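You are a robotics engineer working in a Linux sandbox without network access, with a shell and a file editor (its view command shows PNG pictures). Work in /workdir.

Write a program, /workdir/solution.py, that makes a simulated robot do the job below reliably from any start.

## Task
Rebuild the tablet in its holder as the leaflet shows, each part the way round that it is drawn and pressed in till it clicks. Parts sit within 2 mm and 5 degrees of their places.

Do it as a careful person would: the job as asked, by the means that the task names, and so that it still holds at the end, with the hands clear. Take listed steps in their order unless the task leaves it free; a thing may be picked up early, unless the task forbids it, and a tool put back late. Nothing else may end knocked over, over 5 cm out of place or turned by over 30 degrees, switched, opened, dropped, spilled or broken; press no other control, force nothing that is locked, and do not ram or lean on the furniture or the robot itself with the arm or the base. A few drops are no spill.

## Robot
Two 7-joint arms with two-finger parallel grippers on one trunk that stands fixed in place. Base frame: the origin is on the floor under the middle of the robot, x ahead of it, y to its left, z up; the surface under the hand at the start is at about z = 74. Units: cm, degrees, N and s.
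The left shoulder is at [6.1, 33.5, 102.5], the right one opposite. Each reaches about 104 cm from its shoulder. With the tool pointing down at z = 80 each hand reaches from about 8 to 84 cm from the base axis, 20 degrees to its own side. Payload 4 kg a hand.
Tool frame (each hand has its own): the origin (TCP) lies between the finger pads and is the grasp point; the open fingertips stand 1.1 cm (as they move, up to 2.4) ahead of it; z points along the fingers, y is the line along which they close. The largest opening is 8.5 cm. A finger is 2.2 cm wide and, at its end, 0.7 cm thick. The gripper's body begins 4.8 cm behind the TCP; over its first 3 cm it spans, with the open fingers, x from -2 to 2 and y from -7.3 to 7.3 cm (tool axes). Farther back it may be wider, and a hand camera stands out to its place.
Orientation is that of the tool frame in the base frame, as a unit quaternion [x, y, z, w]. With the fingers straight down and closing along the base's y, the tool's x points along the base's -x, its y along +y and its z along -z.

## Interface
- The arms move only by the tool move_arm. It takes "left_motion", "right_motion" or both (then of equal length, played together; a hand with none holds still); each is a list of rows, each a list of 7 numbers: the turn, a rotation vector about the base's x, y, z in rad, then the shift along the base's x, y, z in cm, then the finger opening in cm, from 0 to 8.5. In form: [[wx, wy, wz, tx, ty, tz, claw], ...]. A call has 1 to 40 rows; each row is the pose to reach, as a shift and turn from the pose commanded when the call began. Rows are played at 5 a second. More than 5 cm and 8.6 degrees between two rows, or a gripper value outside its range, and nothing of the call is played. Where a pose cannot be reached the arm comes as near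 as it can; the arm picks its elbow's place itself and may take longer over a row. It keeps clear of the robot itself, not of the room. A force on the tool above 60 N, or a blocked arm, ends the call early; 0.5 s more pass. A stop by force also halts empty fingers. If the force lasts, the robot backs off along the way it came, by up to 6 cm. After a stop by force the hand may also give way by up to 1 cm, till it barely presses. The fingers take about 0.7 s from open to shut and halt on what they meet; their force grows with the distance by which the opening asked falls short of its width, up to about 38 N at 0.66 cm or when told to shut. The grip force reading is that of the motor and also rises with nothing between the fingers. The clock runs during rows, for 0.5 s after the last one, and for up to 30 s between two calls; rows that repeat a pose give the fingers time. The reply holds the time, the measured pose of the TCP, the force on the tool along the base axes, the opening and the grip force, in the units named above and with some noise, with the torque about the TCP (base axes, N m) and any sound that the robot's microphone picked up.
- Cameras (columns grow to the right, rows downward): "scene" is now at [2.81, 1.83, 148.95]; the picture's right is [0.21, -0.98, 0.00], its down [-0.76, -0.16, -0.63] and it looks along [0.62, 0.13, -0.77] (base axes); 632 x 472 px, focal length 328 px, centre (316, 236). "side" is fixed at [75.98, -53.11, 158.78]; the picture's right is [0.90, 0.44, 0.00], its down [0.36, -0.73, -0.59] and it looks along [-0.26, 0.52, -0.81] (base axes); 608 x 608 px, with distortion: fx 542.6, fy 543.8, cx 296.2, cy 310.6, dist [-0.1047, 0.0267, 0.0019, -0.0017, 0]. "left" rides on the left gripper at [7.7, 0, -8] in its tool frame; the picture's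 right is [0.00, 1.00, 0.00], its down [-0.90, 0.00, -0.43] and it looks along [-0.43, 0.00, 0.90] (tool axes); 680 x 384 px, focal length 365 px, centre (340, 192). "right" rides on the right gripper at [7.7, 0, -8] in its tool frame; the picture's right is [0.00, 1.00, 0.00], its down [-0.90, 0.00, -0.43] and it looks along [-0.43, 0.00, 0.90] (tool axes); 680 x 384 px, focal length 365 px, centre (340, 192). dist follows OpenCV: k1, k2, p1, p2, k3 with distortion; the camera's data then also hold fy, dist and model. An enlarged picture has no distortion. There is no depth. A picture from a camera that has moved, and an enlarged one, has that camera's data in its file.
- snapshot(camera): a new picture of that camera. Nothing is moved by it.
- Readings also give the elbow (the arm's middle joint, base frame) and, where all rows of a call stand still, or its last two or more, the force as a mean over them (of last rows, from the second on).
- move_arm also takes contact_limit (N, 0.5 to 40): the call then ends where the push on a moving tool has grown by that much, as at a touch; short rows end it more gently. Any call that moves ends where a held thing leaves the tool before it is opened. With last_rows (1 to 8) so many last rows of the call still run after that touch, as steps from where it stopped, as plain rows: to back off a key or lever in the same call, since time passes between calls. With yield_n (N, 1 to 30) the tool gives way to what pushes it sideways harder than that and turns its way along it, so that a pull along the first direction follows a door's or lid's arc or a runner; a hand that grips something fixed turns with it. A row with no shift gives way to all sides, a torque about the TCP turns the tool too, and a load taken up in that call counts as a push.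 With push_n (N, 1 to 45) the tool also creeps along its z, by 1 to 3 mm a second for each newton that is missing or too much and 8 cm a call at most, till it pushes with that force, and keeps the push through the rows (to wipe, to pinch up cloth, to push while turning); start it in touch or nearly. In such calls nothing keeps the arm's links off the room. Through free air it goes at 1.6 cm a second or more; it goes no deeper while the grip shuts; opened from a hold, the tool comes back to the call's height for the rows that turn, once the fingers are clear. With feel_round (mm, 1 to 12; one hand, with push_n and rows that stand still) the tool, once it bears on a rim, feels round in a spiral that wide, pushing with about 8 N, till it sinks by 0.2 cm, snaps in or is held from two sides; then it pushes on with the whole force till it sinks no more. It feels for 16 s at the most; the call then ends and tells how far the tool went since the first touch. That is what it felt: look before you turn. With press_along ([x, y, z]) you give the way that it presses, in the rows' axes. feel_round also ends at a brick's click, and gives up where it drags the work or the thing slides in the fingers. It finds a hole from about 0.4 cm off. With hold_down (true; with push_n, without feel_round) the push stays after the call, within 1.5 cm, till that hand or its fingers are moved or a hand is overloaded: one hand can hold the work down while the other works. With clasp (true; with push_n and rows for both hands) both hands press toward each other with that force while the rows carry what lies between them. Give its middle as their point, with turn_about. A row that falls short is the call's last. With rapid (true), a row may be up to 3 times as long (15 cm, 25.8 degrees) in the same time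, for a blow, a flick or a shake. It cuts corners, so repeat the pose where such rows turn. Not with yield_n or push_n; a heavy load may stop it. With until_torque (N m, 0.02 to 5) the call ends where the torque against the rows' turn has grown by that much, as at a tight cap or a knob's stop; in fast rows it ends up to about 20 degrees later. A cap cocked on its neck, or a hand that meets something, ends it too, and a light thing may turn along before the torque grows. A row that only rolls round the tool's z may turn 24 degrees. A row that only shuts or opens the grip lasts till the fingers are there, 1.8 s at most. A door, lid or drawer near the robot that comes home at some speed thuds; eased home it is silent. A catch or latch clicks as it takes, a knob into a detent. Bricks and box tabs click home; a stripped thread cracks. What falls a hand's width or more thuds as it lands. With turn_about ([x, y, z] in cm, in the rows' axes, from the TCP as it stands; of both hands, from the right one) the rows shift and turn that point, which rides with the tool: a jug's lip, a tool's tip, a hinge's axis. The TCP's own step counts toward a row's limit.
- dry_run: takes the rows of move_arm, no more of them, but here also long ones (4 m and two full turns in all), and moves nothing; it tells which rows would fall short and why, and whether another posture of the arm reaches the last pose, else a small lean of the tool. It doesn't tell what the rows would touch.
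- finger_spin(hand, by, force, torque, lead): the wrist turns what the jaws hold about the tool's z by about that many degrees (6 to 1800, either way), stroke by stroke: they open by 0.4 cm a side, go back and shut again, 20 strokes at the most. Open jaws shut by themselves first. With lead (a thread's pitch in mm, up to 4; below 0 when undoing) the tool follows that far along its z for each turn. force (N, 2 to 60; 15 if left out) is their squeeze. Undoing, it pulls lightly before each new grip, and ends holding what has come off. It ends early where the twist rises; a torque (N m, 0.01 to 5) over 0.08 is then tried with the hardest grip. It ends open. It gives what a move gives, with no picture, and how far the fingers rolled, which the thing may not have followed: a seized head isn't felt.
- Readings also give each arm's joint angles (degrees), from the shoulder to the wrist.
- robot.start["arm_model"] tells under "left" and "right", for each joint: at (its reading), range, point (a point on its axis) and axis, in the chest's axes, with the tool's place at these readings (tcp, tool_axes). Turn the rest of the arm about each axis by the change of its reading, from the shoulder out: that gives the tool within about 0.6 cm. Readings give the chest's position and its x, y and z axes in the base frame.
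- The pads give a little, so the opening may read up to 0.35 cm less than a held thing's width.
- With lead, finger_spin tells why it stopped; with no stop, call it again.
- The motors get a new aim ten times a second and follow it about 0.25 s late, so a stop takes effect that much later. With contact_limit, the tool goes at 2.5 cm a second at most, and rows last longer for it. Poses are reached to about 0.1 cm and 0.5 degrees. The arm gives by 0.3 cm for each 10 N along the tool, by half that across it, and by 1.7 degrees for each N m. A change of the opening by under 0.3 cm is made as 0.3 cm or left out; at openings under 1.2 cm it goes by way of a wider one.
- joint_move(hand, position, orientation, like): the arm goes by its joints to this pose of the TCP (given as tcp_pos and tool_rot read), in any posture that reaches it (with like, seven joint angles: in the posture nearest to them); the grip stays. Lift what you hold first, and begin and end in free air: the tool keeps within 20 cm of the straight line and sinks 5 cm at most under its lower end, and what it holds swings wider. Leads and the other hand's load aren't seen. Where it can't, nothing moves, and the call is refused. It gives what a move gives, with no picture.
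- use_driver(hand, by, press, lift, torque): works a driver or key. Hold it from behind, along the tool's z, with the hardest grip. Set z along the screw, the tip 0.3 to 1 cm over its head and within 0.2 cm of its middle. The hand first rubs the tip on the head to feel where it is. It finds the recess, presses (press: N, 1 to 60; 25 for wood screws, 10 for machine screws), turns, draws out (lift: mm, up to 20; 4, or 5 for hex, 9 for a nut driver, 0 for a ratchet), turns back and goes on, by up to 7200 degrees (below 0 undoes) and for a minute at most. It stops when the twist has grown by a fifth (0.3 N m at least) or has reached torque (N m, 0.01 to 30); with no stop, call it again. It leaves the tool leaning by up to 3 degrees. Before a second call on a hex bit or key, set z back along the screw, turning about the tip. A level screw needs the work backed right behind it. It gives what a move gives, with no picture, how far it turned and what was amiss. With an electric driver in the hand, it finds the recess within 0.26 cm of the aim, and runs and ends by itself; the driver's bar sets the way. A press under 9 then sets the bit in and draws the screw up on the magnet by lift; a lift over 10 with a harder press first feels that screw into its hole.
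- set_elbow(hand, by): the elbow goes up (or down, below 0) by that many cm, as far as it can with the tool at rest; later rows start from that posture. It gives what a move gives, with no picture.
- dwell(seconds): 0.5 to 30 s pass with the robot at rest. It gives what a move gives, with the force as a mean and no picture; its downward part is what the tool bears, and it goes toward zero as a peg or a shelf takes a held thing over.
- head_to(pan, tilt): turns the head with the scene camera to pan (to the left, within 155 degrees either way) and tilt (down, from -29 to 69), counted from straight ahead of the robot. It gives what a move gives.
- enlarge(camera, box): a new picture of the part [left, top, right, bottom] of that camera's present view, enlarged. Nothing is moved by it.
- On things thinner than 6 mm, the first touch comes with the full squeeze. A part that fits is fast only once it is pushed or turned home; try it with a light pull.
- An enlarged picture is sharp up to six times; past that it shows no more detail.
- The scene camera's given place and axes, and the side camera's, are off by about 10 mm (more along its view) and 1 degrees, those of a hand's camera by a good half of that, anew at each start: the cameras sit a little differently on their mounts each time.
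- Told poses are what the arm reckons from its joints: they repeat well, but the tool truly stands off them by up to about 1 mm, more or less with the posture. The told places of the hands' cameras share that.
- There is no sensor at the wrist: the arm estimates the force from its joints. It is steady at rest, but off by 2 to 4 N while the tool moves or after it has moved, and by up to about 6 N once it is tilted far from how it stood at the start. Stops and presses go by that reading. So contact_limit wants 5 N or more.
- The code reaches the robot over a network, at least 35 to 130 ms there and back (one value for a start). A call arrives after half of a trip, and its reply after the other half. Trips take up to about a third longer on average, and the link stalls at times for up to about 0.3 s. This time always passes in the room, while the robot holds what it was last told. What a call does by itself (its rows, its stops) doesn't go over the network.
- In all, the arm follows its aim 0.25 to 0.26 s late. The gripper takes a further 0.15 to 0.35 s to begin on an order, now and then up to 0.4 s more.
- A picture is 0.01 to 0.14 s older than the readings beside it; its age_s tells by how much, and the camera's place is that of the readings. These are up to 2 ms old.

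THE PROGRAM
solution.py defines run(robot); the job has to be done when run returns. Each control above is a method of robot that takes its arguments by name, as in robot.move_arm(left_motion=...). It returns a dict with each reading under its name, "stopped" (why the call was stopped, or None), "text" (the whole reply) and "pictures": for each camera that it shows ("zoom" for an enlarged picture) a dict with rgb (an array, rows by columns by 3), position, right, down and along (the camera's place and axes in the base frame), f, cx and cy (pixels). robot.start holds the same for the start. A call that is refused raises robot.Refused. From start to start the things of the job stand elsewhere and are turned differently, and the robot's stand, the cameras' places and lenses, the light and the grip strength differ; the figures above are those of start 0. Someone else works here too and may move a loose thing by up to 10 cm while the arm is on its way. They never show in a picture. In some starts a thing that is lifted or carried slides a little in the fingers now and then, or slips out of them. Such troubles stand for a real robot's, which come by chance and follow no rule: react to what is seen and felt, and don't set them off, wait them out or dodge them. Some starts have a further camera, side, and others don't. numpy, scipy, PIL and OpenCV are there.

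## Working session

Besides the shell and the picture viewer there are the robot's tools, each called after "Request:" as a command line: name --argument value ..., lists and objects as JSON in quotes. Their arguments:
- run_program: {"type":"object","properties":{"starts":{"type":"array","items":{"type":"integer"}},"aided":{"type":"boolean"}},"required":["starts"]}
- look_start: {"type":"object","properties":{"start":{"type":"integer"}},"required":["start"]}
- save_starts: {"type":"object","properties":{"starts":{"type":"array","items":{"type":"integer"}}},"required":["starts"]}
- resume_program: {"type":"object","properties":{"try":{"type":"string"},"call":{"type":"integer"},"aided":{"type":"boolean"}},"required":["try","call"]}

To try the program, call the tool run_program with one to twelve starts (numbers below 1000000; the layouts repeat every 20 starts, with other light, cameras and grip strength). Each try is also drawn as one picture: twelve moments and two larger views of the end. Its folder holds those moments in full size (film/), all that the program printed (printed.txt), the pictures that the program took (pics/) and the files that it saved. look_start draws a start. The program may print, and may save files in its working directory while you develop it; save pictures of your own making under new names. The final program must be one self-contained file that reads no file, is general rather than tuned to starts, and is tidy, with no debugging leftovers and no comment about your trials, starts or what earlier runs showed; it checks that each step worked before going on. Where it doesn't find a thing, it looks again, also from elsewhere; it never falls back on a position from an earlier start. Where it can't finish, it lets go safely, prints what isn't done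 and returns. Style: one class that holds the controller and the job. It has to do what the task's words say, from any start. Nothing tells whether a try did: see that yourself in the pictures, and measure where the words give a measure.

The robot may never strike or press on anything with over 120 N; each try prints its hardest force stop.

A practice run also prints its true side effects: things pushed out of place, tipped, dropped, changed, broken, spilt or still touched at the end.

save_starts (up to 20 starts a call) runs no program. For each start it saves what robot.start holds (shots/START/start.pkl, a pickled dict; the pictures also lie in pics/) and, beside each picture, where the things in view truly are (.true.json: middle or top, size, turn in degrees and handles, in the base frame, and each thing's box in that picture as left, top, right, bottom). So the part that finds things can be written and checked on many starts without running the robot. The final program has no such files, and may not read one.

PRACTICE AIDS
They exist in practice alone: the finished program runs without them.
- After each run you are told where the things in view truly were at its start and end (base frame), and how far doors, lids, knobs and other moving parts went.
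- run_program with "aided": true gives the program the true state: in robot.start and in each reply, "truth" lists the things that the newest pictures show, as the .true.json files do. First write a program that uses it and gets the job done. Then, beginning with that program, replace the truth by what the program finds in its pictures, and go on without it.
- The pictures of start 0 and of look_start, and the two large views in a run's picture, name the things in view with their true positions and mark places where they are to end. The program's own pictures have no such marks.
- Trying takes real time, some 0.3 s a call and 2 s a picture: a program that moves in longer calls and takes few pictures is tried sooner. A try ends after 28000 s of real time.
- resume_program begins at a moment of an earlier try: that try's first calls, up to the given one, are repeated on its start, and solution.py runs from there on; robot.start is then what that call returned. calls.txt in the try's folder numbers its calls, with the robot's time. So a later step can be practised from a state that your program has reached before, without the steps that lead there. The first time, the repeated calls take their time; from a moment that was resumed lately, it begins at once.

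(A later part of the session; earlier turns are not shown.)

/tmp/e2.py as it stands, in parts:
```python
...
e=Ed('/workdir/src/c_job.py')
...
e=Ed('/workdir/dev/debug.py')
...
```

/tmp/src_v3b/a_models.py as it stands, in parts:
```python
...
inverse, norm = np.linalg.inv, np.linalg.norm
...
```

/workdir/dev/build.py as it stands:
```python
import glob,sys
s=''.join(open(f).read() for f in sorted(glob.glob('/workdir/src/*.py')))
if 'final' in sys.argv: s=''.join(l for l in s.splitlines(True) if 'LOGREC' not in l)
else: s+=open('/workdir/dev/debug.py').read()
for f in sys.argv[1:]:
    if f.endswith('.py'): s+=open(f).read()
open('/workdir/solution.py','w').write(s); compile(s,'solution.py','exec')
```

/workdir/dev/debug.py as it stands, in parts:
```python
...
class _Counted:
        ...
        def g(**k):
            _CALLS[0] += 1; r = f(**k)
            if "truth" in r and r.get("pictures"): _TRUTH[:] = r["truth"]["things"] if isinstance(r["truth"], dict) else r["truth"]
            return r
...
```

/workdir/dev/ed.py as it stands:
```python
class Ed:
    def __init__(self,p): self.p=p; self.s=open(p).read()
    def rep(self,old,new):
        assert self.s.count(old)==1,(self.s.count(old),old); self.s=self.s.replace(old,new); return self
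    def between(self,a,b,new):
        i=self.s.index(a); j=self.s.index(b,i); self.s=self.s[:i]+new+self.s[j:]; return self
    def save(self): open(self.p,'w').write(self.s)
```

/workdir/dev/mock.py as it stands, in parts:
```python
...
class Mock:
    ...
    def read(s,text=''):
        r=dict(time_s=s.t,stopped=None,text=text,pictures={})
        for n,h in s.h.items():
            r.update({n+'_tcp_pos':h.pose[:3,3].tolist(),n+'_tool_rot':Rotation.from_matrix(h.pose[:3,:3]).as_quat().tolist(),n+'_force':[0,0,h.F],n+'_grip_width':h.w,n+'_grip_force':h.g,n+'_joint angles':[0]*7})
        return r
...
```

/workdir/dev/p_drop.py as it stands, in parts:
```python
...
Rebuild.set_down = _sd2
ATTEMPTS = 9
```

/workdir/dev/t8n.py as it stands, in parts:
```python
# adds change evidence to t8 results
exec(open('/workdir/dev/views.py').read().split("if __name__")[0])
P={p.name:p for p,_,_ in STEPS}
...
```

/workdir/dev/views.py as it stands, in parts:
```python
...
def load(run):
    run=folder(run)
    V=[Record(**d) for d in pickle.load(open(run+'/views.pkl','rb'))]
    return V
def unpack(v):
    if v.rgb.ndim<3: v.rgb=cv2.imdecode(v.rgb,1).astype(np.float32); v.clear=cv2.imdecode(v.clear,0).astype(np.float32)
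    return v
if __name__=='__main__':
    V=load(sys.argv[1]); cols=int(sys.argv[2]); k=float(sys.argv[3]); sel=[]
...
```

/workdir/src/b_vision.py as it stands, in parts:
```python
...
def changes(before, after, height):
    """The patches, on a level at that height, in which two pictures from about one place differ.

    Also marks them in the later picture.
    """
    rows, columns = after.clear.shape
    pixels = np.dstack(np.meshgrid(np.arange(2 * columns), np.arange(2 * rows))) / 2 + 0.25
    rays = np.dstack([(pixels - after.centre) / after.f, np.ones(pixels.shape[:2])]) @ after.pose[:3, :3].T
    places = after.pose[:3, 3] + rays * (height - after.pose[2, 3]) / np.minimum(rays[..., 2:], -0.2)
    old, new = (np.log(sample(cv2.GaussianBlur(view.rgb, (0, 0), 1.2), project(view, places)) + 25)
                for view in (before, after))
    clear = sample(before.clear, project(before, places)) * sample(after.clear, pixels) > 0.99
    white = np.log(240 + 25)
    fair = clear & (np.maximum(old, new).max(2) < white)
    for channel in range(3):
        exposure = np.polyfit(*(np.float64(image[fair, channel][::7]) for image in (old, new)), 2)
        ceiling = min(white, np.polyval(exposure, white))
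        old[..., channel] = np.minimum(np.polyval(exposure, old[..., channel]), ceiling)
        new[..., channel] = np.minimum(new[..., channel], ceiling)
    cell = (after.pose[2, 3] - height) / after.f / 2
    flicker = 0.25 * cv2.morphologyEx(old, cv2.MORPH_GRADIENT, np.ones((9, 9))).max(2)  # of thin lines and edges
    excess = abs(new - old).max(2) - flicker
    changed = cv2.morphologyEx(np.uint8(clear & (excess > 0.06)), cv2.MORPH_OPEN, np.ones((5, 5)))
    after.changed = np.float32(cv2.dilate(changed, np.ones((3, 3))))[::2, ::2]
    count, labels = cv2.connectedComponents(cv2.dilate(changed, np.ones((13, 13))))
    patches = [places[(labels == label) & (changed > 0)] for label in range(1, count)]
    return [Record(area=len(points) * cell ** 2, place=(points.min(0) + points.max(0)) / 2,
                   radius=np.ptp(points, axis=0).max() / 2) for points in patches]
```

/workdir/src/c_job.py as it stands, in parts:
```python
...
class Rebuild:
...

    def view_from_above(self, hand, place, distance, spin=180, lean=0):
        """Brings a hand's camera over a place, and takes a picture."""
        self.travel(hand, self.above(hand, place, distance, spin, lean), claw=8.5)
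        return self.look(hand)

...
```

```bash
cd /workdir && cp src/b_vision.py /tmp/b_vision_old.py && python3 - <<'EOF'
exec(open('dev/ed.py').read())
Ed('src/b_vision.py').rep("""        exposure = np.polyfit(*(np.float64(image[fair, channel][::7]) for image in (old, new)), 2)
""","""        was, now = (np.float64(image[fair, channel][::7]) for image in (old, new))
        exposure = np.polyfit(was, now, 2, w=1 / (0.04 + abs(now - was - np.median(now - was))))
""").save()
EOF
cat > dev/t9.py <<'EOF'
# compares changes() old and new on stored overview pairs
exec(open('/workdir/dev/views.py').read().split("if __name__")[0])
new=changes; g=dict(globals()); exec(open('/tmp/b_vision_old.py').read(),g); old=g['changes']
for run in sys.argv[1:]:
    V=[v for v in load(run) if 'view_from_above' in v.tag and v.pose[2,3]>110]; last=None; n=0
    for v in V:
        if last is not None and norm(v.pose[:3,3]-last.pose[:3,3])<0.3:
            if k<1:
                a,b=unpack(last),unpack(v)
                for f in (old,new): print(run,int(v.t),[(round(float(p.area),1),*p.place[:2].round().astype(int).tolist()) for p in sorted(f(a,b,75.5),key=lambda e:-e.area)[:5] if p.area>.1])
            k+=1
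        else: last=v; k=0
EOF
python3 dev/t9.py 30:4 | head -40
```

```text
30:4 167 [(20.8, 69, 27), (9.9, 66, 34), (0.2, 59, 8), (0.2, 63, 8), (0.2, 66, 8)]
30:4 167 [(21.0, 69, 27), (9.9, 66, 34), (0.3, 59, 8), (0.2, 63, 8), (0.2, 66, 8)]
30:4 249 [(9.5, 63, -9), (7.5, 56, -30), (0.2, 58, -13)]
30:4 249 [(9.6, 63, -9), (7.5, 56, -30), (0.2, 58, -13)]
30:4 324 [(7.2, 59, -22), (4.8, 54, -38), (3.4, 66, 1), (0.7, 63, -4), (0.5, 63, -2)]
30:4 324 [(7.3, 59, -22), (4.8, 54, -38), (3.5, 66, 1), (0.7, 63, -4), (0.5, 63, -2)]
30:4 399 [(5.1, 54, -16), (1.0, 51, -20), (0.5, 54, 5)]
30:4 399 [(5.1, 54, -16), (1.0, 51, -20), (0.5, 54, 5)]
30:4 597 [(1.9, 55, -27), (1.1, 52, -33)]
30:4 597 [(1.9, 55, -27), (1.1, 52, -33)]
30:4 722 [(2.2, 51, -16), (0.9, 44, -31)]
30:4 722 [(2.2, 51, -16), (0.9, 44, -31)]
30:4 876 [(5.9, 60, -22), (3.9, 59, -35), (3.6, 66, -3), (3.3, 63, 0), (0.5, 66, -15)]
30:4 876 [(5.9, 60, -22), (3.9, 59, -35), (3.6, 66, -3), (3.3, 63, 0), (0.4, 66, -15)]
30:4 1056 [(6.5, 62, -21), (2.7, 53, -25), (0.6, 63, 5), (0.5, 61, -14), (0.2, 64, -14)]
30:4 1056 [(6.5, 62, -21), (2.7, 53, -25), (0.7, 63, 5), (0.5, 61, -14), (0.2, 54, -4)]
30:4 1131 [(6.4, 50, -31), (4.5, 47, -36), (0.2, 63, 1)]
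30:4 1131 [(6.5, 50, -31), (4.5, 47, -36), (0.2, 63, 1), (0.1, 57, -14)]
30:4 1204 [(2.2, 49, -21), (2.0, 46, -23), (1.2, 63, 2), (0.4, 63, -14), (0.2, 58, -14)]
30:4 1204 [(2.3, 49, -21), (2.0, 46, -23), (1.1, 63, 2), (0.4, 63, -14), (0.2, 58, -14)]
30:4 1281 [(14.0, 50, -40), (13.7, 56, 6)]
30:4 1281 [(13.9, 50, -40), (13.8, 56, 6)]
30:4 1350 [(9.5, 41, -26), (0.1, 57, 7)]
30:4 1350 [(9.6, 42, -26), (0.1, 57, 7), (0.1, 20, -50)]
30:4 1424 [(118.9, 61, 20), (0.4, 66, -5), (0.2, 66, 8), (0.2, 62, -2), (0.1, 57, 8)]
30:4 1424 [(116.7, 61, 20), (0.4, 66, -5), (0.2, 66, 8), (0.1, 57, 8), (0.1, 63, 8)]
30:4 1552 [(73.7, 58, 32), (65.8, 58, 22), (0.9, 66, -3), (0.7, 66, -6), (0.1, 62, -8)]
30:4 1552 [(71.0, 58, 22), (65.5, 58, 32), (0.9, 66, -3), (0.7, 66, -6), (0.2, 62, -8)]
30:4 1716 [(28.0, 52, 24)]
30:4 1716 [(28.1, 52, 24)]
30:4 1795 [(7.1, 59, -7), (2.8, 49, -28)]
30:4 1795 [(7.2, 59, -7), (2.7, 49, -28)]
```

```bash
cd /workdir && tail -12 /tmp/bash_jobs.1000/48b7e8a9cd08/stdout | tail -5; echo "ATTEMPTS = 6" > /tmp/p_att.py; python3 dev/build.py /tmp/p_att.py; (timeout 500 python3 dev/mock.py 0 slip=4 row=10 lie=1 last=5 2>&1 | tail -8) & (timeout 500 python3 dev/mock.py 13 slip=5 row=14 lie=2 last=4 2>&1 | tail -8) ; wait
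```

```text
seated 8 of 17 t 1316.600000000122
---
wide shield: it slipped out of the fingers
The tablet is rebuilt.
seated 9 of 17 t 555.1999999999923
large camera: it slipped out of the fingers
large camera: it had to be turned over
The tablet is rebuilt.
seated 8 of 17 t 475.3999999999867
small shield: it lies so that it cannot be made out
small shield: it lies so that it cannot be made out
small shield: it lies so that it cannot be made out
small shield: it lies so that it cannot be made out
small shield: it lies so that it cannot be made out
GAVE UP small shield
The tablet is rebuilt.
seated 6 of 17 t 644.4000000000051
```

```bash
cd /workdir && sed -i 's/^ATTEMPTS = 9/ATTEMPTS = 12/' dev/p_drop.py && python3 dev/build.py dev/p_drop.py && cp -r src /tmp/src_v4
```

```text
(no output)
```

Request:
run_program --starts '[101,106,113,117]' --aided true

```text
start 101: the program ran to its end; ended at 11717 s after 7007 calls; force stops 0; side effects: none; picture: runs/033_start101/film.png
truly, at the start (base frame, cm): main board middle [66.3, 23.0, 75.7], turned -91.0 degrees; large camera middle [59.7, -21.0, 75.8], turned -83.0 degrees; small camera middle [56.1, -33.0, 75.8], turned -83.0 degrees; card reader middle [62.6, -37.5, 75.7], turned 13.0 degrees; vibration motor middle [49.6, -28.5, 75.7], turned -78.0 degrees; headphone socket middle [54.1, -22.0, 75.8], turned -77.0 degrees; charging board middle [50.6, -34.0, 75.7], turned -78.0 degrees; antenna module middle [60.7, -26.5, 75.7], turned 10.0 degrees; loudspeaker middle [48.6, -23.0, 75.8], turned -79.0 degrees; loudspeaker middle [51.6, -39.5, 75.8], turned -77.0 degrees; tablet battery middle [57.8, 28.0, 75.7], turned -90.0 degrees; tablet battery middle [57.6, 18.4, 75.7],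 turned -90.0 degrees; wide shield middle [61.6, -32.0, 75.7], turned 11.0 degrees; small shield middle [57.1, -38.5, 75.7], turned -83.0 degrees; back cover middle [78.3, -28.9, 77.0], turned -114.0 degrees; camera window middle [55.1, -27.5, 75.7], turned -82.0 degrees
truly, at the end (base frame, cm): main board middle [52.2, -0.9, 74.2], turned -97.0 degrees; large camera middle [55.7, -3.7, 75.4], turned 155.0 degrees; small camera middle [50.0, -16.4, 75.2], turned -115.0 degrees; card reader middle [45.4, -4.9, 74.7], turned -115.0 degrees; vibration motor middle [49.9, 1.0, 75.1], turned 6.0 degrees; headphone socket middle [52.6, -22.0, 74.9], turned -110.0 degrees; charging board middle [68.1, -9.5, 75.8], turned -92.0 degrees; antenna module middle [64.3, -11.0, 75.8], turned -90.0 degrees; loudspeaker middle [47.1, -22.8, 75.7], turned -81.0 degrees; loudspeaker middle [61.2, -11.2, 75.9], turned -76.0 degrees; tablet battery middle [61.4, -4.1, 75.8], turned -81.0 degrees; tablet battery middle [58.7, -6.7, 76.3], turned -55.0 degrees; wide shield middle [53.3, -8.6, 75.2], turned -115.0 degrees; small shield middle [51.6, -11.4, 75.2], turned -115.0 degrees; back cover middle [64.4, -3.4, 76.5], turned -86.0 degrees; camera window middle [68.7, 5.0, 76.6], turned -177.0 degrees
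there is no room for the fingers
battery: the right arm stopped: stopped in row 8 (right hand): the force on the tool changed by as much as was asked; the commanded pose now lies on the row's line, as far along as the tool got
battery: the right arm stopped: stopped in row 8 (right hand): the force on the tool changed by as much as was asked; the commanded pose now lies on the row's line, as far along as the tool got
battery: it does not click in
battery: it lies so that it cannot be made out
battery: the left arm stopped: stopped in row 6 (left hand): the held thing left the tool; the commanded pose is now the measured one
battery: the right arm stopped: stopped in row 7 (right hand): the force on the tool changed by as much as was asked; the commanded pose now lies on the row's line, as far along as the tool got
battery: it does not click in
battery: it does not click in
battery: it does not click in
GAVE UP battery
back cover: it does not click in
back cover: it does not click in
back cover: it does not click in
back cover: it does not click in
back cover: it does not click in
back cover: it does not click in
back cover: it does not click in
back cover: it does not click in
back cover: it does not click in
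back cover: it does not click in
back cover: it does not click in
back cover: it does not click in
GAVE UP back cover
white plate: dropped on purpose
white plate: it does not go into its place
white plate: the grip missed it
white plate: it does not go into its place
white plate: it does not sit right in its place
white plate: it does not sit right in its place
white plate: it does not sit right in its place
white plate: it does not sit right in its place
white plate: it does not sit right in its place
camera window: dropped on purpose
camera window: the right arm stopped: stopped in row 7 (right hand): the force on the tool changed by as much as was asked; the commanded pose now lies on the row's line, as far along as the tool got
camera window: the grip missed it
camera window: the right arm stopped: stopped in row 3 (right hand): the held thing left the tool; the commanded pose is now the measured one
camera window: it had to be drawn clear
camera window: there is no room for the fingers
camera window: it had to be turned over
camera window: it does not click in
camera window: it does not click in
camera window: it does not click in
camera window: it does not click in
camera window: it does not click in
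GAVE UP camera window
The tablet is rebuilt.

start 106: the program ran to its end; ended at 5245 s after 2872 calls; force stops 0; side effects: none; picture: runs/033_start106/film.png
truly, at the start (base frame, cm): main board middle [77.4, 39.7, 75.7], turned -81.0 degrees; large camera middle [73.0, -11.8, 75.8], turned -125.0 degrees; small camera middle [62.2, -18.2, 75.8], turned -126.0 degrees; card reader middle [63.9, -25.9, 75.7], turned -29.0 degrees; vibration motor middle [60.5, -10.5, 75.7], turned -121.0 degrees; headphone socket middle [68.2, -8.8, 75.8], turned -120.0 degrees; charging board middle [57.5, -15.2, 75.7], turned -121.0 degrees; antenna module middle [70.0, -16.5, 75.7], turned -33.0 degrees; loudspeaker middle [63.5, -5.8, 75.8], turned -122.0 degrees; loudspeaker middle [54.5, -19.9, 75.8], turned -119.0 degrees; tablet battery middle [68.2, 43.1, 75.7], turned -80.0 degrees; tablet battery middle [69.7, 33.6, 75.7], turned -80.0 degrees; wide shield middle [66.9, -21.2, 75.7], turned -32.0 degrees; small shield middle [59.2, -22.9, 75.7], turned -125.0 degrees; back cover middle [96.5, -13.6, 77.0], turned -114.0 degrees; camera window middle [65.2, -13.5, 75.7], turned -125.0 degrees
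truly, at the end (base frame, cm): main board middle [49.6, 12.8, 74.2], turned -90.0 degrees; large camera middle [74.4, 20.0, 76.3], turned 0.0 degrees; small camera middle [49.4, 13.4, 74.5], turned 107.0 degrees; card reader middle [71.9, 20.0, 76.2], turned -90.0 degrees; vibration motor middle [69.5, 20.0, 76.2], turned -102.0 degrees; headphone socket middle [74.5, 3.6, 76.2], turned -89.0 degrees; charging board middle [71.6, 3.8, 76.2], turned -90.0 degrees; antenna module middle [69.1, 4.0, 76.2], turned -90.0 degrees; loudspeaker middle [66.2, 20.0, 76.3], turned -90.0 degrees; loudspeaker middle [66.2, 4.0, 76.3], turned -90.0 degrees; tablet battery middle [68.5, 8.9, 76.2], turned -90.0 degrees; tablet battery middle [68.5, 15.1, 76.2], turned -90.0 degrees; wide shield middle [73.9, 15.5, 76.2], turned -90.0 degrees; small shield middle [74.0, 11.3, 76.2], turned -90.0 degrees; back cover middle [70.0, 12.0, 76.6], turned -90.0 degrees; camera window middle [74.4, 20.0, 77.0], turned 90.0 degrees
ick in
wide shield: it does not click in
wide shield: it does not click in
GAVE UP wide shield
small shield: dropped on purpose
small shield: it does not click in
small shield: it does not click in
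small shield: it does not click in
small shield: it does not click in
small shield: it does not click in
small shield: it does not click in
small shield: it does not click in
small shield: it does not click in
small shield: it does not click in
small shield: it does not click in
small shield: it does not click in
GAVE UP small shield
large camera: dropped on purpose
small camera: dropped on purpose
small camera: there is no room for the fingers
small camera: there is no room for the fingers
small camera: there is no room for the fingers
small camera: it had to be drawn clear
small camera: the left arm stopped: stopped in row 3 (left hand): the held thing left the tool; the commanded pose is now the measured one
small camera: there is no room for the fingers
small camera: it had to be drawn clear
small camera: there is no room for the fingers
small camera: there is no room for the fingers
small camera: it lies so that it cannot be made out
small camera: there is no room for the fingers
GAVE UP small camera
vibration motor: dropped on purpose
vibration motor: there is no room for the fingers
vibration motor: there is no room for the fingers
vibration motor: it had to be drawn clear
vibration motor: there is no room for the fingers
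vibration motor: there is no room for the fingers
vibration motor: it had to be drawn clear
vibration motor: there is no room for the fingers
vibration motor: there is no room for the fingers
vibration motor: it had to be drawn clear
vibration motor: there is no room for the fingers
card reader: dropped on purpose
antenna: dropped on purpose
antenna: there is no room for the fingers
antenna: there is no room for the fingers
antenna: it had to be drawn clear
charging board: dropped on purpose
headphone socket: dropped on purpose
loudspeaker: dropped on purpose
loudspeaker: dropped on purpose
battery: dropped on purpose
battery: dropped on purpose
battery: the left arm stopped: stopped in row 6 (left hand): the held thing left the tool; the commanded pose is now the measured one
white plate: dropped on purpose
camera window: dropped on purpose
camera window: there is no room for the fingers
camera window: there is no room for the fingers
camera window: it had to be drawn clear
camera window: it had to be turned over
The tablet is rebuilt.

start 113: the program ran to its end; ended at 4765 s after 2677 calls; force stops 1, the hardest at 60 N; side effects: none; picture: runs/033_start113/film.png
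truly, at the start (base frame, cm): main board middle [78.6, 41.5, 75.7], turned -62.0 degrees; large camera middle [71.8, -17.2, 75.8], turned -114.0 degrees; small camera middle [62.6, -25.7, 75.8], turned -114.0 degrees; card reader middle [65.8, -32.9, 75.7], turned -18.0 degrees; vibration motor middle [59.4, -18.5, 75.7], turned -109.0 degrees; headphone socket middle [66.6, -15.2, 75.8], turned -108.0 degrees; charging board middle [57.4, -23.7, 75.7], turned -109.0 degrees; antenna module middle [69.8, -22.5, 75.7], turned -21.0 degrees; loudspeaker middle [61.4, -13.2, 75.8], turned -110.0 degrees; loudspeaker middle [55.4, -28.9, 75.8], turned -108.0 degrees; tablet battery middle [68.7, 41.8, 75.7], turned -61.0 degrees; tablet battery middle [73.2, 33.3, 75.7], turned -61.0 degrees; wide shield middle [67.8, -27.7, 75.7], turned -20.0 degrees; small shield middle [60.6, -30.9, 75.7], turned -114.0 degrees; back cover middle [91.7, -22.3, 77.0], turned -75.0 degrees; camera window middle [64.6, -20.5, 75.7], turned -113.0 degrees
truly, at the end (base frame, cm): main board middle [59.7, 7.5, 74.2], turned -91.0 degrees; large camera middle [74.4, 15.0, 76.3], turned 1.0 degrees; small camera middle [74.5, 1.0, 76.2], turned -90.0 degrees; card reader middle [71.9, 15.0, 76.2], turned -89.0 degrees; vibration motor middle [69.5, 15.0, 76.2], turned 172.0 degrees; headphone socket middle [74.5, -1.4, 76.2], turned -88.0 degrees; charging board middle [71.6, -1.2, 76.2], turned -90.0 degrees; antenna module middle [69.1, -1.0, 76.2], turned -90.0 degrees; loudspeaker middle [66.2, 15.0, 76.3], turned -89.0 degrees; loudspeaker middle [66.2, -1.0, 76.3], turned -91.0 degrees; tablet battery middle [68.5, 3.9, 76.2], turned -90.0 degrees; tablet battery middle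 [68.5, 10.1, 76.2], turned -90.0 degrees; wide shield middle [74.0, 10.2, 76.2], turned -87.0 degrees; small shield middle [74.0, 6.5, 76.2], turned 90.0 degrees; back cover middle [70.0, 7.0, 76.6], turned -90.0 degrees; camera window middle [74.4, 15.0, 77.0], turned -90.0 degrees
commanded pose is now the measured one
main board: there is no room for the fingers
main board: there is no room for the fingers
main board: it had to be drawn clear
main board: the left arm stopped: stopped in row 4 (left hand): the held thing left the tool; the commanded pose is now the measured one
main board: there is no room for the fingers
main board: there is no room for the fingers
main board: it had to be drawn clear
main board: the left arm stopped: stopped in row 4 (left hand): the held thing left the tool; the commanded pose is now the measured one
GAVE UP main board
wide shield: dropped on purpose
wide shield: it does not lie where it should
wide shield: it does not click in
wide shield: it does not click in
wide shield: it does not click in
wide shield: it does not click in
wide shield: it does not click in
wide shield: it does not click in
wide shield: it does not click in
wide shield: it does not click in
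wide shield: it does not click in
wide shield: it does not click in
GAVE UP wide shield
small shield: dropped on purpose
small shield: there is no room for the fingers
small shield: there is no room for the fingers
small shield: it had to be drawn clear
small shield: it had to be turned over
small shield: it does not click in
small shield: it does not click in
small shield: it does not click in
small shield: it does not click in
small shield: it does not click in
small shield: it does not click in
small shield: it does not click in
GAVE UP small shield
large camera: dropped on purpose
large camera: it had to be turned over
small camera: dropped on purpose
vibration motor: dropped on purpose
vibration motor: it lies so that it cannot be made out
vibration motor: there is no room for the fingers
vibration motor: it had to be turned over
card reader: dropped on purpose
card reader: the left arm stopped: stopped in row 14 (left hand): the held thing left the tool; the commanded pose is now the measured one
card reader: there is no room for the fingers
card reader: there is no room for the fingers
card reader: it had to be drawn clear
card reader: the grip missed it
antenna: dropped on purpose
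charging board: dropped on purpose
headphone socket: dropped on purpose
loudspeaker: dropped on purpose
loudspeaker: dropped on purpose
battery: dropped on purpose
battery: dropped on purpose
battery: the grip missed it
white plate: dropped on purpose
camera window: dropped on purpose
camera window: there is no room for the fingers
The tablet is rebuilt.

start 117: the program did not end by itself; ended at 3692 s after 1979 calls; force stops 1, the hardest at 60 N; side effects: none; picture: runs/033_start117/film.png
truly, at the start (base frame, cm): main board middle [63.4, 33.2, 75.7], turned -102.0 degrees; large camera middle [65.9, -15.3, 75.8], turned -126.0 degrees; small camera middle [55.1, -21.6, 75.8], turned -126.0 degrees; card reader middle [56.7, -29.3, 75.7], turned -30.0 degrees; vibration motor middle [53.4, -13.9, 75.7], turned -121.0 degrees; headphone socket middle [61.2, -12.2, 75.8], turned -120.0 degrees; charging board middle [50.4, -18.5, 75.7], turned -121.0 degrees; antenna module middle [62.8, -20.0, 75.7], turned -34.0 degrees; loudspeaker middle [56.5, -9.2, 75.8], turned -122.0 degrees; loudspeaker middle [47.3, -23.2, 75.8], turned -120.0 degrees; tablet battery middle [56.1, 39.8, 75.7], turned -101.0 degrees; tablet battery middle [54.0, 30.4, 75.7], turned -101.0 degrees; wide shield middle [59.8, -24.6, 75.7], turned -32.0 degrees; small shield middle [52.0, -26.3, 75.7], turned -126.0 degrees; back cover middle [79.1, -18.5, 77.0], turned -92.0 degrees; camera window middle [58.1, -16.9, 75.7], turned -126.0 degrees
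truly, at the end (base frame, cm): main board middle [69.2, 7.9, 76.2], turned -90.0 degrees; large camera middle [44.9, 28.3, 76.5], turned -67.0 degrees; small camera middle [69.5, 1.1, 76.2], turned -90.0 degrees; card reader middle [66.9, 15.1, 76.2], turned -90.0 degrees; vibration motor middle [64.5, 15.1, 76.2], turned -54.0 degrees; headphone socket middle [39.8, 25.8, 76.3], turned -61.0 degrees; charging board middle [39.8, 13.3, 76.0], turned -62.0 degrees; antenna module middle [47.3, 23.3, 76.2], turned 26.0 degrees; loudspeaker middle [69.6, 6.3, 76.7], turned 180.0 degrees; loudspeaker middle [43.0, 7.1, 75.8], turned 77.0 degrees; tablet battery middle [56.1, 39.8, 75.7], turned -101.0 degrees; tablet battery middle [54.0, 30.4, 75.7], turned -101.0 degrees; wide shield middle [69.2, 10.5, 76.3], turned -90.0 degrees; small shield middle [75.1, 8.8, 74.2], turned 71.0 degrees; back cover middle [79.1, -18.5, 77.0], turned -92.0 degrees; camera window middle [42.3, 20.8, 76.2], turned -66.0 degrees
main board: dropped on purpose
main board: it does not go into its place
main board: the grip missed it
main board: the grip missed it
main board: it had to be drawn clear
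main board: the grip missed it
main board: the grip missed it
main board: it had to be drawn clear
main board: the grip missed it
main board: the grip missed it
main board: it does not go into its place
main board: the grip missed it
GAVE UP main board
wide shield: dropped on purpose
wide shield: there is no room for the fingers
wide shield: it had to be turned over
wide shield: it does not click in
wide shield: it does not click in
wide shield: it does not click in
wide shield: it does not click in
wide shield: it does not click in
wide shield: it does not click in
wide shield: it does not click in
wide shield: it does not click in
wide shield: it does not click in
GAVE UP wide shield
small shield: dropped on purpose
small shield: it does not sit right in its place
small shield: there is no room for the fingers
small shield: there is no room for the fingers
small shield: it had to be drawn clear
small shield: it had to be turned over
small shield: it does not go into its place
small shield: it does not click in
small shield: it does not click in
small shield: the grip missed it
small shield: it does not lie where it should
small shield: there is no room for the fingers
GAVE UP small shield
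large camera: it does not lie where it should
large camera: it lies so that it cannot be made out
small camera: it does not lie where it should
small camera: it lies so that it cannot be made out
small camera: it lies so that it cannot be made out
small camera: dropped on purpose
small camera: there is no room for the fingers
vibration motor: it does not lie where it should
vibration motor: it lies so that it cannot be made out
vibration motor: dropped on purpose
vibration motor: the right arm stopped: out of reach
card reader: it does not lie where it should
card reader: dropped on purpose
card reader: there is no room for the fingers
card reader: it had to be turned over
antenna: it does not lie where it should
```

```bash
cd /workdir; for s in 101 106 113 117; do echo == $s; python3 dev/drops.py 33:$s | cut -c1-230; done
```

```text
== 101
0 main board @122: (p0)  67.5,12.4,75.7,-91,9 up MISS up MISS up MISS up drag up MISS up MISS up drag up MISS up MISS up drag up MISS **GAVE UP**
1 wide shield @624: (p0)  68.5,-3.3,76.3,-78,6 up CLICK up CLICK up CLICK up CLICK up CLICK up CLICK up CLICK up CLICK up CLICK up CLICK up CLICK **GAVE UP**
2 small shield @1805: (p0)  59.4,-31.8,75.4,-84,41 up CLICK up CLICK up CLICK up CLICK up CLICK up CLICK up CLICK up CLICK up CLICK up CLICK up CLICK **GAVE UP**
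3 large camera @2868: (p44)  68.2,-21.5,74.3,-140,180 down SLIP up
4 small camera @3034: (p31)  68.9,-18.7,74.3,-55,0 up
5 vibration motor @3110: (p0)  64.6,5.3,76.3,43,168 - - down FORCE down ROOM down ROOM down drag down ROOM down ROOM down drag down ROOM down ROOM down drag down ROOM **GAVE UP**
6 card reader @3506: (p51)  67.4,0.4,76.3,-158,90 - - - edge FORCE up MISS up ROOM up drag up ROOM up ROOM up drag up ROOM up ROOM up drag up ROOM **GAVE UP**
7 antenna @3967: (p0)  61.2,-23.3,74.8,-6,0 up CLICK up CLICK - - up CLICK - - REACH up CLICK - - REACH up CLICK up CLICK - - - unknown-drag - - up CLICK - - REACH **GAVE UP**
8 charging board @4887: (p26)  56.9,-23.9,74.8,-74,0 up CLICK - - up CLICK - - - unknown-drag - - - unknown-drag - - - unknown-drag up CLICK - - - unknown-drag - - - - unknown-drag - - up CLICK - - up CLICK - - - - unknown-drag **
9 headphone socket @5757: WHERE 53,-22,75.7,-86,9 - - - - unknown-drag - it is not to be seen - - it is not to be seen - it is not to be seen - it is not to be seen - - it is not to be seen - it is not to be seen - - it is not to 
10 loudspeaker @6544: (p0)  47.2,-22.6,75.7,-79,90,54.6,-29.7,75.6,-92,50 edge FORCE up MISS up MISS up drag up CLICK up CLICK up CLICK up CLICK up CLICK down FORCE up MISS **GAVE UP**
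11 loudspeaker @7356: FLAT 47.1,-22.8,75.7,-78,90,52.5,-6.6,75.6,-107,8 up MISS up MISS up drag up MISS up ROOM up ROOM up drag up (p0)  up MISS up MISS up drag **GAVE UP**
12 battery @7730: (p51)  57.8,28,75.7,-90,0,60.8,18.5,75.7,-90,13 up FORCE up MISS up MISS up drag up CLICK - - up STUCK - - up CLICK up MISS - - - unknown-drag up MISS up MISS **GAVE UP**
13 battery @8496: (p0)  59,21.4,75.5,-90,14,63.6,0.1,75.8,-90,0 up FORCE up ROOM up FORCE up FORCE up CLICK - - - unknown-drag up SLIP up FORCE up CLICK up CLICK up CLICK **GAVE UP**
14 back cover @9338: CLICK 64.9,-3.4,76.5,-89,4 up CLICK - - up CLICK up CLICK up CLICK up CLICK - - up CLICK up CLICK up CLICK up CLICK up CLICK up CLICK **GAVE UP**
15 white plate @10559: (p0)   up STUCK up MISS up STUCK it does not sit right in its p it does not sit right in its p it does not sit right in its p it does not sit right in its p it does not sit right in its p
16 camera window @10876: (p0)  64.6,-18.7,74.2,151,180 down FORCE down MISS down SLIP down drag down ROOM down flip up CLICK up CLICK up CLICK up CLICK up CLICK **GAVE UP**
== 106
0 main board @115: (p0)  76,26.5,75.7,-83,10 up MISS up MISS up MISS up drag up MISS up MISS up drag up MISS up MISS up drag up MISS **GAVE UP**
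1 wide shield @510: (p0)  63.6,-16.1,74.8,-32,180 down SLIP - - down ROOM down flip up SLIP up CLICK up CLICK up CLICK up CLICK up CLICK up CLICK up CLICK **GAVE UP**
2 small shield @1560: (p0)  55.6,1,74.2,-102,0 up CLICK up CLICK up CLICK up CLICK up CLICK up CLICK up CLICK up CLICK up CLICK up CLICK up CLICK **GAVE UP**
3 large camera @2689: (p0)  58.6,14.4,74.3,2,0 up
4 small camera @2781: (p0)  63,-16.7,74.9,54,180 down ROOM down ROOM down ROOM down drag down SLIP down ROOM down drag - - - down ROOM - - - down ROOM - - - - unknown-drag - down ROOM **GAVE UP**
5 vibration motor @3310: (p0)  63.8,-0.4,74.5,-112,37 up ROOM up ROOM up drag up ROOM up ROOM up drag up ROOM - up ROOM up drag up ROOM up
6 card reader @3765: (p0)  63.7,-24.1,74.8,-27,0 up
7 antenna @3888: (p54)  69.3,-0.8,74.2,16,0 up ROOM up ROOM up drag up
8 charging board @4079: (p0)  67.1,-3.2,74.2,-101,0 up
9 headphone socket @4173: (p0)  68.1,-11,75.8,-120,0 - - - -
10 loudspeaker @4325: (p30)  66.2,5.6,76.5,-83,0,54.5,-22.1,75.8,-119,0 up
11 loudspeaker @4426: (p36)  66.2,20,76.3,-90,0,68.3,-2.2,74.3,-99,0 up
12 battery @4536: (p0)  68.2,43.1,75.7,-80,0,68.5,15.1,76.3,-90,0 up
13 battery @4595: (p0)  68.5,26.6,74.8,-84,2,68.5,15.1,76.2,-90,0 up SLIP up
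14 back cover @4740:
15 white plate @4846: (p45)   up
16 camera window @4952: (p44)  74.1,-5.1,74.2,-126,180 down ROOM down ROOM down drag down flip up
== 113
0 main board @121: (p0)  77.6,38.9,75.3,-65,20 up SLIP up FORCE up SLIP up ROOM up ROOM up drag up SLIP up ROOM up ROOM up drag up SLIP **GAVE UP**
1 wide shield @532: (p0)  61.4,-8.7,74.5,-27,18 up WHERE up CLICK up CLICK up CLICK up CLICK up CLICK up CLICK up CLICK up CLICK up CLICK up CLICK **GAVE UP**
2 small shield @1734: (p48)  57.9,-13,74.7,114,160 down ROOM down ROOM down drag edge flip up CLICK up CLICK up CLICK up CLICK up CLICK up CLICK up CLICK **GAVE UP**
3 large camera @2712: (p0)  62.5,-7.1,74.3,-12,180 down flip up
4 small camera @2877: (p33)  72.1,-7.2,74.3,-81,0 up
5 vibration motor @2964: (p47)  71.4,1.8,76.6,96,90 - - - - unknown-drag down ROOM down flip up
6 card reader @3303: (p0)  54.8,7.6,74.2,-13,0 up SLIP up ROOM up ROOM up drag up MISS up
7 antenna @3595: (p0)  69.2,-1.4,76.4,-110,0 up
8 charging board @3677: (p41)  61.3,-16.1,74.8,-98,0 up
9 headphone socket @3764: (p0)  66.6,-15.2,75.8,-108,0 - - -
10 loudspeaker @3899: (p0)  65.2,6.6,76.5,-110,3,55.4,-28.9,75.8,-108,0 up
11 loudspeaker @4019: (p50)  66.2,15.1,76.3,-90,0,58.2,-29.7,74.9,-128,0 up
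12 battery @4157: (p26)  68.7,41.8,75.7,-61,0,71,19.3,75.5,-90,28 up
13 battery @4262: (p0)  69,22.9,74.8,-81,8,68.5,10.1,76.2,-90,0 up MISS up
14 back cover @4406:
15 white plate @4515: (p0)   - up
16 camera window @4599: (p40)  67.1,-22.1,74.8,-126,0 up ROOM up
== 117
0 main board @114: (p0)  68.3,11.7,76.4,-90,1 up STUCK up MISS up MISS up drag up MISS up MISS up drag up MISS up MISS up STUCK up MISS **GAVE UP**
1 wide shield @630: (p0)  60,-21.4,74.8,-34,180 down ROOM down flip up CLICK up CLICK up CLICK up CLICK up CLICK up CLICK up CLICK up CLICK up CLICK **GAVE UP**
2 small shield @1710: (p0)  64.2,-2.8,76.5,-101,6 up it does not sit right in its p up ROOM up ROOM up drag - edge flip up STUCK up CLICK up CLICK - - up MISS up WHERE up ROOM **GAVE UP**
3 large camera @2624: WHERE 44.9,28.5,76.5,-64,2 - - unknown-drag
4 small camera @2716: WHERE 45.2,16,76.1,-65,2 - - - - unknown-drag - - - - unknown-drag - - - - (p0)  up ROOM up
5 vibration motor @3041: WHERE 37.4,18.2,76.1,-60,2 - - - unknown-drag - - (p0)  REACH -
6 card reader @3284: WHERE 52.4,13.5,76,30,2 - - (p50)  - down ROOM down flip up
7 antenna @3633: WHERE 47.3,23.3,76.2,26,2 - -
```

View /workdir/runs/033_start117/film.png

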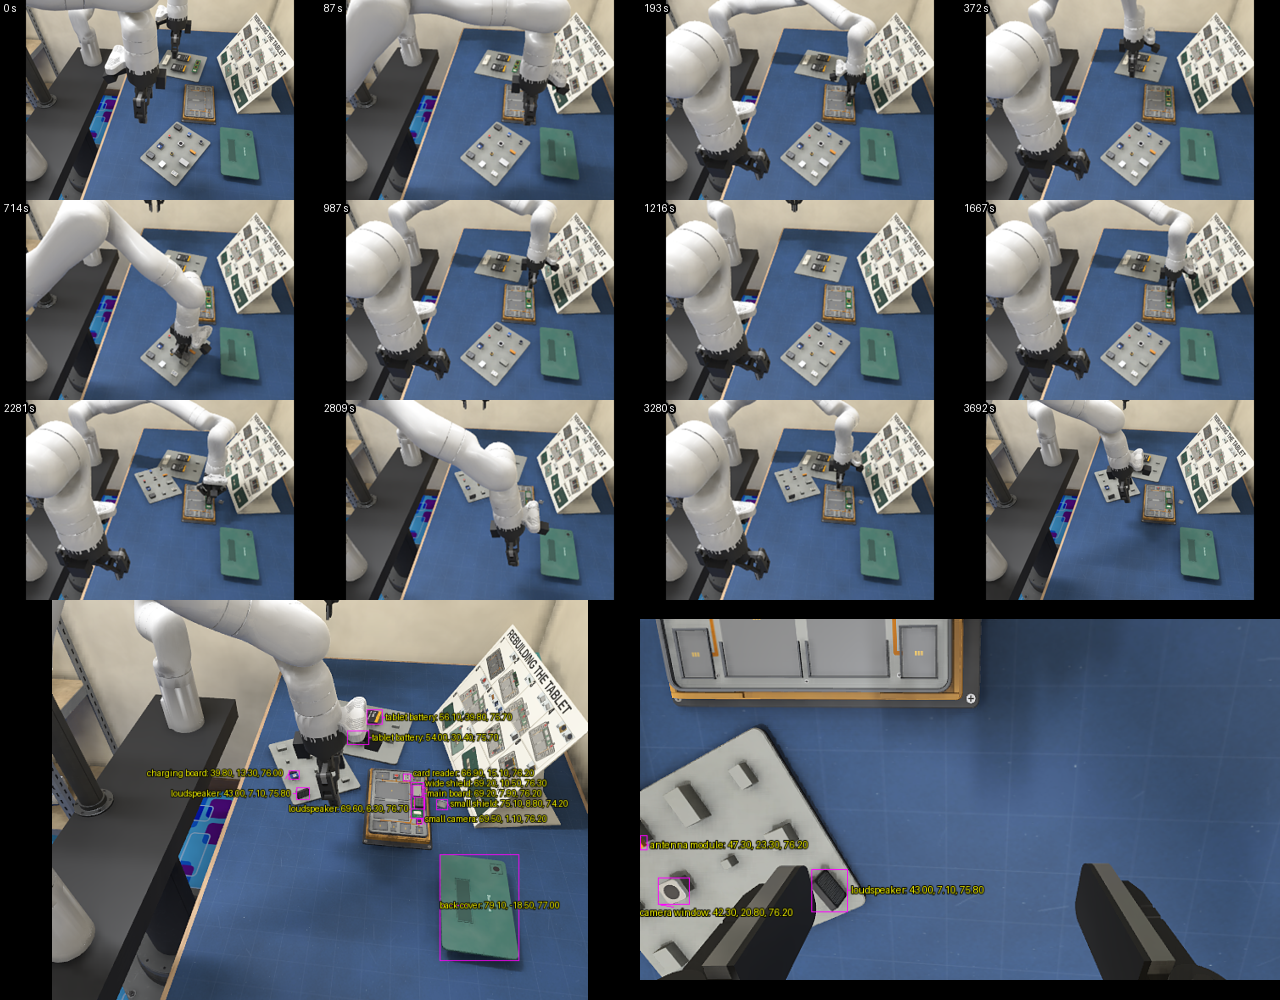

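```bash
cd /workdir && grep -v "err \[\|PLAN" runs/033_start117/log.txt | awk '$1>=1710 && $1<=2130' | sed -E "s/np.float64//g; s/ +/ /g" | cut -c1-150 | tail -62 | head -50
```

```text
1942.7 lie UP 0.84 1.06 new 1.00 1 [69.2 5.8 76. 0. -0. 91.4]
1942.7 lie UP 0.65 0.78 new 0.00 0 [69.8 9.8 76.2 -0. -0. 83. ]
1942.7 lie DOWN 0.83 1.08 new 1.00 1 [69.2 5.8 76.1 0. -0. 91.2]
1942.7 lie DOWN 0.66 0.87 new 0.00 0 [69.8 9.8 76.1 -0. -0. 83.2]
1942.7 lie EDGE 0.77 0.91 new 0.00 0 [66.9 7.4 77. -0. 0. -0.7]
1942.7 lie EDGE 0.74 1.02 new 0.00 0 [67.8 10.7 76.1 -0. -0. 90.3]
1942.7 lie EDGE 0.75 0.93 new 0.00 0 [66.6 7.3 76.6 -0. -0. -0.2]
1942.7 lie EDGE 0.73 0.92 new 0.00 0 [66.5 7.3 76.2 -0. 0. -0. ]
1942.7 RECOGNISE [68.52 8.16 76.16] ('UP', array([ 69.24, 5.8 , 76.04, 0. , 0. , -88.64])) truth [([69.2, 5.9, 76.4], -89.0, 7)]
1942.7 GRIPS 2 ['u+0.8', 'u+0.0', 'u-0.8', 'v+0.8', 'v+0.0', 'v-0.8'] half [1.1 1. ] at [ 69.24 5.8 75.74 0. 0. -88.64]
1954.0 !! play the left arm stopped: stopped in row 15 (left hand): the force on the tool changed by as much as was asked; the commanded pose now lies
1960.0 DRAW [2.6 0. ] 0.5
1960.0 DRAG [69.24 5.8 76.44] 0
1960.0 !! fit_part it had to be drawn clear
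1965.0 !! play the left arm stopped: out of reach
1965.0 text: ['left hand out of reach, approached as far as the arm can: row 1 (row 1: joint 4 at its end (1 is at the shoulder); short by 1.1 cm and 
1975.3 changes [(14.1, [68.5, 8.5]), (4.1, [52.5, -26.4]), (0.2, [26.0, -0.7]), (0.1, [21.2, -63.9])]
1987.7 lie UP 0.65 0.82 new 0.00 0 [69.7 8.6 76.2 0. -0. 83.6]
1987.7 lie UP 0.65 0.79 new 0.00 0 [69.8 9.8 76.3 -0. -0. 82.6]
1987.7 lie DOWN 0.65 0.87 new 0.00 0 [69.8 9.8 76.3 -0. -0. 83.4]
1987.7 lie DOWN 0.65 0.89 new 0.00 0 [69.7 8.6 76.2 0. 0. 83.1]
1987.7 lie EDGE 0.85 1.08 new 0.00 0 [70.3 6.3 76.4 -0. -0. 90.5]
1987.7 lie EDGE 0.78 0.94 new 0.00 0 [66.5 7.2 75.2 -0. 0. 0.3]
1987.7 lie EDGE 0.85 1.08 new 0.00 0 [70.3 6.3 76.4 0. 0. 90.3]
1987.7 lie EDGE 0.76 0.94 new 0.00 0 [66.6 7.2 75. -0. 0. 0.4]
1987.7 RECOGNISE [68.47 8.18 76.16] None truth [([70.3, 6.2, 77.1], -90.0, 90)]
2005.8 lie UP 0.48 0.60 new 1.00 0 [ 52.2 -26.4 73.9 0. 0. 146.7]
2005.8 lie UP 0.42 0.41 new 1.00 0 [ 50.6 -27.9 74. -0. -0. 147.2]
2005.8 lie DOWN 0.48 0.79 new 1.00 0 [ 52.3 -26.4 75.3 0. 0. 144.4]
2005.8 lie DOWN 0.43 0.54 new 0.00 0 [ 51. -27.8 75.8 0. -0. 146.5]
2005.8 lie EDGE 0.57 0.76 new 1.00 1 [ 52.7 -27. 74.3 -0. -0. 53.8]
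2005.8 lie EDGE 0.52 0.76 new 1.00 1 [ 53. -26.7 74.3 -0. 0. 55.1]
2005.8 lie EDGE 0.60 0.80 new 1.00 1 [ 52.9 -26.8 74. -0. 0. 53.9]
2005.8 lie EDGE 0.56 0.80 new 1.00 1 [ 52.9 -26.8 73.9 0. -0. 54.2]
2005.8 RECOGNISE [ 52.15 -26.84 74.41] ('EDGE', array([ 52.88, -26.78, 73.96, -0. , -0. , -126.11])) truth [([70.3, 6.2, 77.1], -90.0, 90)]
2005.8 GRIPS 0 ['u+0.0', 'u+0.8', 'u-0.8', 'v+0.8', 'v+0.0', 'v-0.8'] half [1. 0.2] at [ 52.88 -26.78 73.66 -0. -0. -126.11]
2020.2 RELAY [ -4. -16. -1.95 0. -0. -0. ]
2026.7 !! play the right arm stopped: stopped in row 13 (right hand): the force on the tool changed by as much as was asked; the commanded pose now li
2033.5 slid [ 0. -0.13 0. 0. -0. -0. ] match 0.64 w 1.81
2041.7 CLEARED
2046.7 measured [ 49.21 11.04 74.54 -0. 0. -63.94] z-floor -1.42 match 0.60
2053.8 held [ 0.07 0.09 -0.42 -0.07 -0.01 0. ] match 0.52 w 1.89
2060.5 !! play the right arm stopped: stopped in row 12 (right hand): the force on the tool changed by as much as was asked; the commanded pose now li
2063.9 TIPPED
2063.9 !! fit_part it had to be turned over
2074.6 !! play the right arm stopped: out of reach
2074.6 text: ['right hand out of reach, approached as far as the arm can: row 6 (row 6: joint 4 at its end (1 is at the shoulder); short by 2.1 cm and
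2087.3 changes [(370.0, [56.8, -18.8]), (254.6, [45.9, 17.1]), (16.6, [68.2, 8.5]), (0.1, [69.0, -3.4])]
2099.9 lie UP 0.67 1.02 new 1.00 1 [43.6 7.6 74.9 0. 0. 32.5]
2099.9 lie UP 0.66 1.08 new 0.00 1 [34.6 22.6 75.3 -0. 0. 31.2]
```

```bash
cd /workdir && grep -v "PLAN" runs/033_start117/log.txt | awk '$1>=135 && $1<=275' | grep -v "err \[" | sed -E "s/np.float64//g; s/ +/ /g" | cut -c1-150 | head -50; grep "STEP 0" runs/033_start*/log.txt
```

```text
 139.5 measured [ 63.42 33.24 75.49 -0. -0. -102.27] z-floor -0.47 match 0.96
 145.9 held [-0.05 -0. -0.04 0.08 0.19 0.04] match 0.96 w 2.59
 145.9 FORCED DROP row 8 of 10 pitch 0
 148.7 !! fit_part dropped on purpose
 160.0 changes [(53.8, [63.6, 33.1]), (43.5, [68.5, 11.6]), (1.1, [62.4, 17.6]), (0.2, [71.5, -0.9])]
 164.0 lie UP 0.64 1.08 new 1.00 1 [ 68.3 11.7 76.1 0. 0. -90.4]
 164.0 RECOGNISE [68.54 11.77 76.16] ('UP', array([ 68.28, 11.73, 76.11, 0. , 0. , -90.43])) truth [([68.3, 11.7, 76.4], -90.0, 1)]
 167.9 refresh l tablet [-0. -0.03 0.02 -0.13] holder [-0. -0.03 -0.13] match 0.98
 167.9 CHECK [-3.92 -0.96 0. -0.04] match 0.94 
 173.1 !! play the left arm stopped: stopped in row 15 (left hand): the force on the tool changed by as much as was asked; the commanded pose now lies
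 179.4 DRAW [ 0.97 -3.92] 0.35
 180.5 refresh l tablet [ 0.02 0. 0.02 -0.01] holder [ 0.02 -0.02 -0.14] match 0.93
 180.5 CHECK [ 0.5 -0.47 -0. -179.24] match 0.68 
 194.5 DRAW [0.47 1.3 ] 0.35
 195.6 refresh l tablet [-0.04 0.05 -0. -0.01] holder [-0.02 0.02 -0.15] match 0.95
 195.6 CHECK [ 1.04 0.43 0. 173.19] match 0.61 
 207.7 !! play the left arm stopped: stopped in row 20 (left hand): the force on the tool changed by as much as was asked; the commanded pose now lies
 209.3 DRAW [-0.39 1.83] 0.75
 211.3 refresh l tablet [-0.01 -0.05 -0.01 0.13] holder [-0.03 -0.03 -0.02] match 0.99
 211.3 CHECK [ 0.86 0.04 -0. 179.65] match 0.72 
 223.8 !! play the left arm stopped: stopped in row 12 (left hand): the force on the tool changed by as much as was asked; the commanded pose now lies
 225.2 DRAW [-0.05 1.65] 1.15
 226.7 refresh l tablet [-0.02 -0.02 -0.01 0.03] holder [-0.05 -0.05 0.01] match 0.99
 226.7 CHECK [ 0.91 0.02 -0. -179.1 ] match 0.72 
 239.8 !! play the left arm stopped: stopped in row 17 (left hand): the force on the tool changed by as much as was asked; the commanded pose now lies
 242.0 DRAW [-0.03 1.71] 1.2
 243.6 refresh l tablet [ 0. -0.01 -0. 0.06] holder [-0.05 -0.05 0.08] match 1.00
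 243.6 CHECK [ 0.99 0.05 -0. 179.94] match 0.74 
 255.1 !! play the left arm stopped: stopped in row 4 (left hand): the force on the tool changed by as much as was asked; the commanded pose now lies 
 256.5 DRAW [-0.06 1.79] 1.2
 256.5 !! fit_part it does not go into its place
 267.6 changes [(53.1, [63.5, 33.0]), (40.8, [69.2, 9.8]), (0.6, [71.4, 0.1]), (0.4, [65.3, 17.7]), (0.3, [60.7, 17.7])]
 271.5 lie UP 0.67 1.07 new 1.00 1 [ 69.2 9.7 76. 0. 0. -89.6]
 271.5 lie UP 0.36 0.86 new 1.00 0 [69.2 11.5 76.1 0. -0. 90.3]
 271.5 RECOGNISE [69.22 9.94 76.16] ('UP', array([ 69.17, 9.74, 76.04, 0. , 0. , -89.62])) truth [([69.2, 9.7, 76.3], -90.0, 1)]
 271.5 GRIPS 0 ['v-3.4', 'v+3.4', 'v+0.0'] half [5.6 1.3] at [ 69.17 9.74 75.74 0. 0. -89.62]
runs/033_start101/log.txt: 122.7 STEP 0 main board call 56
runs/033_start106/log.txt: 115.0 STEP 0 main board call 58
runs/033_start113/log.txt: 121.3 STEP 0 main board call 56
runs/033_start117/log.txt: 114.6 STEP 0 main board call 58
```

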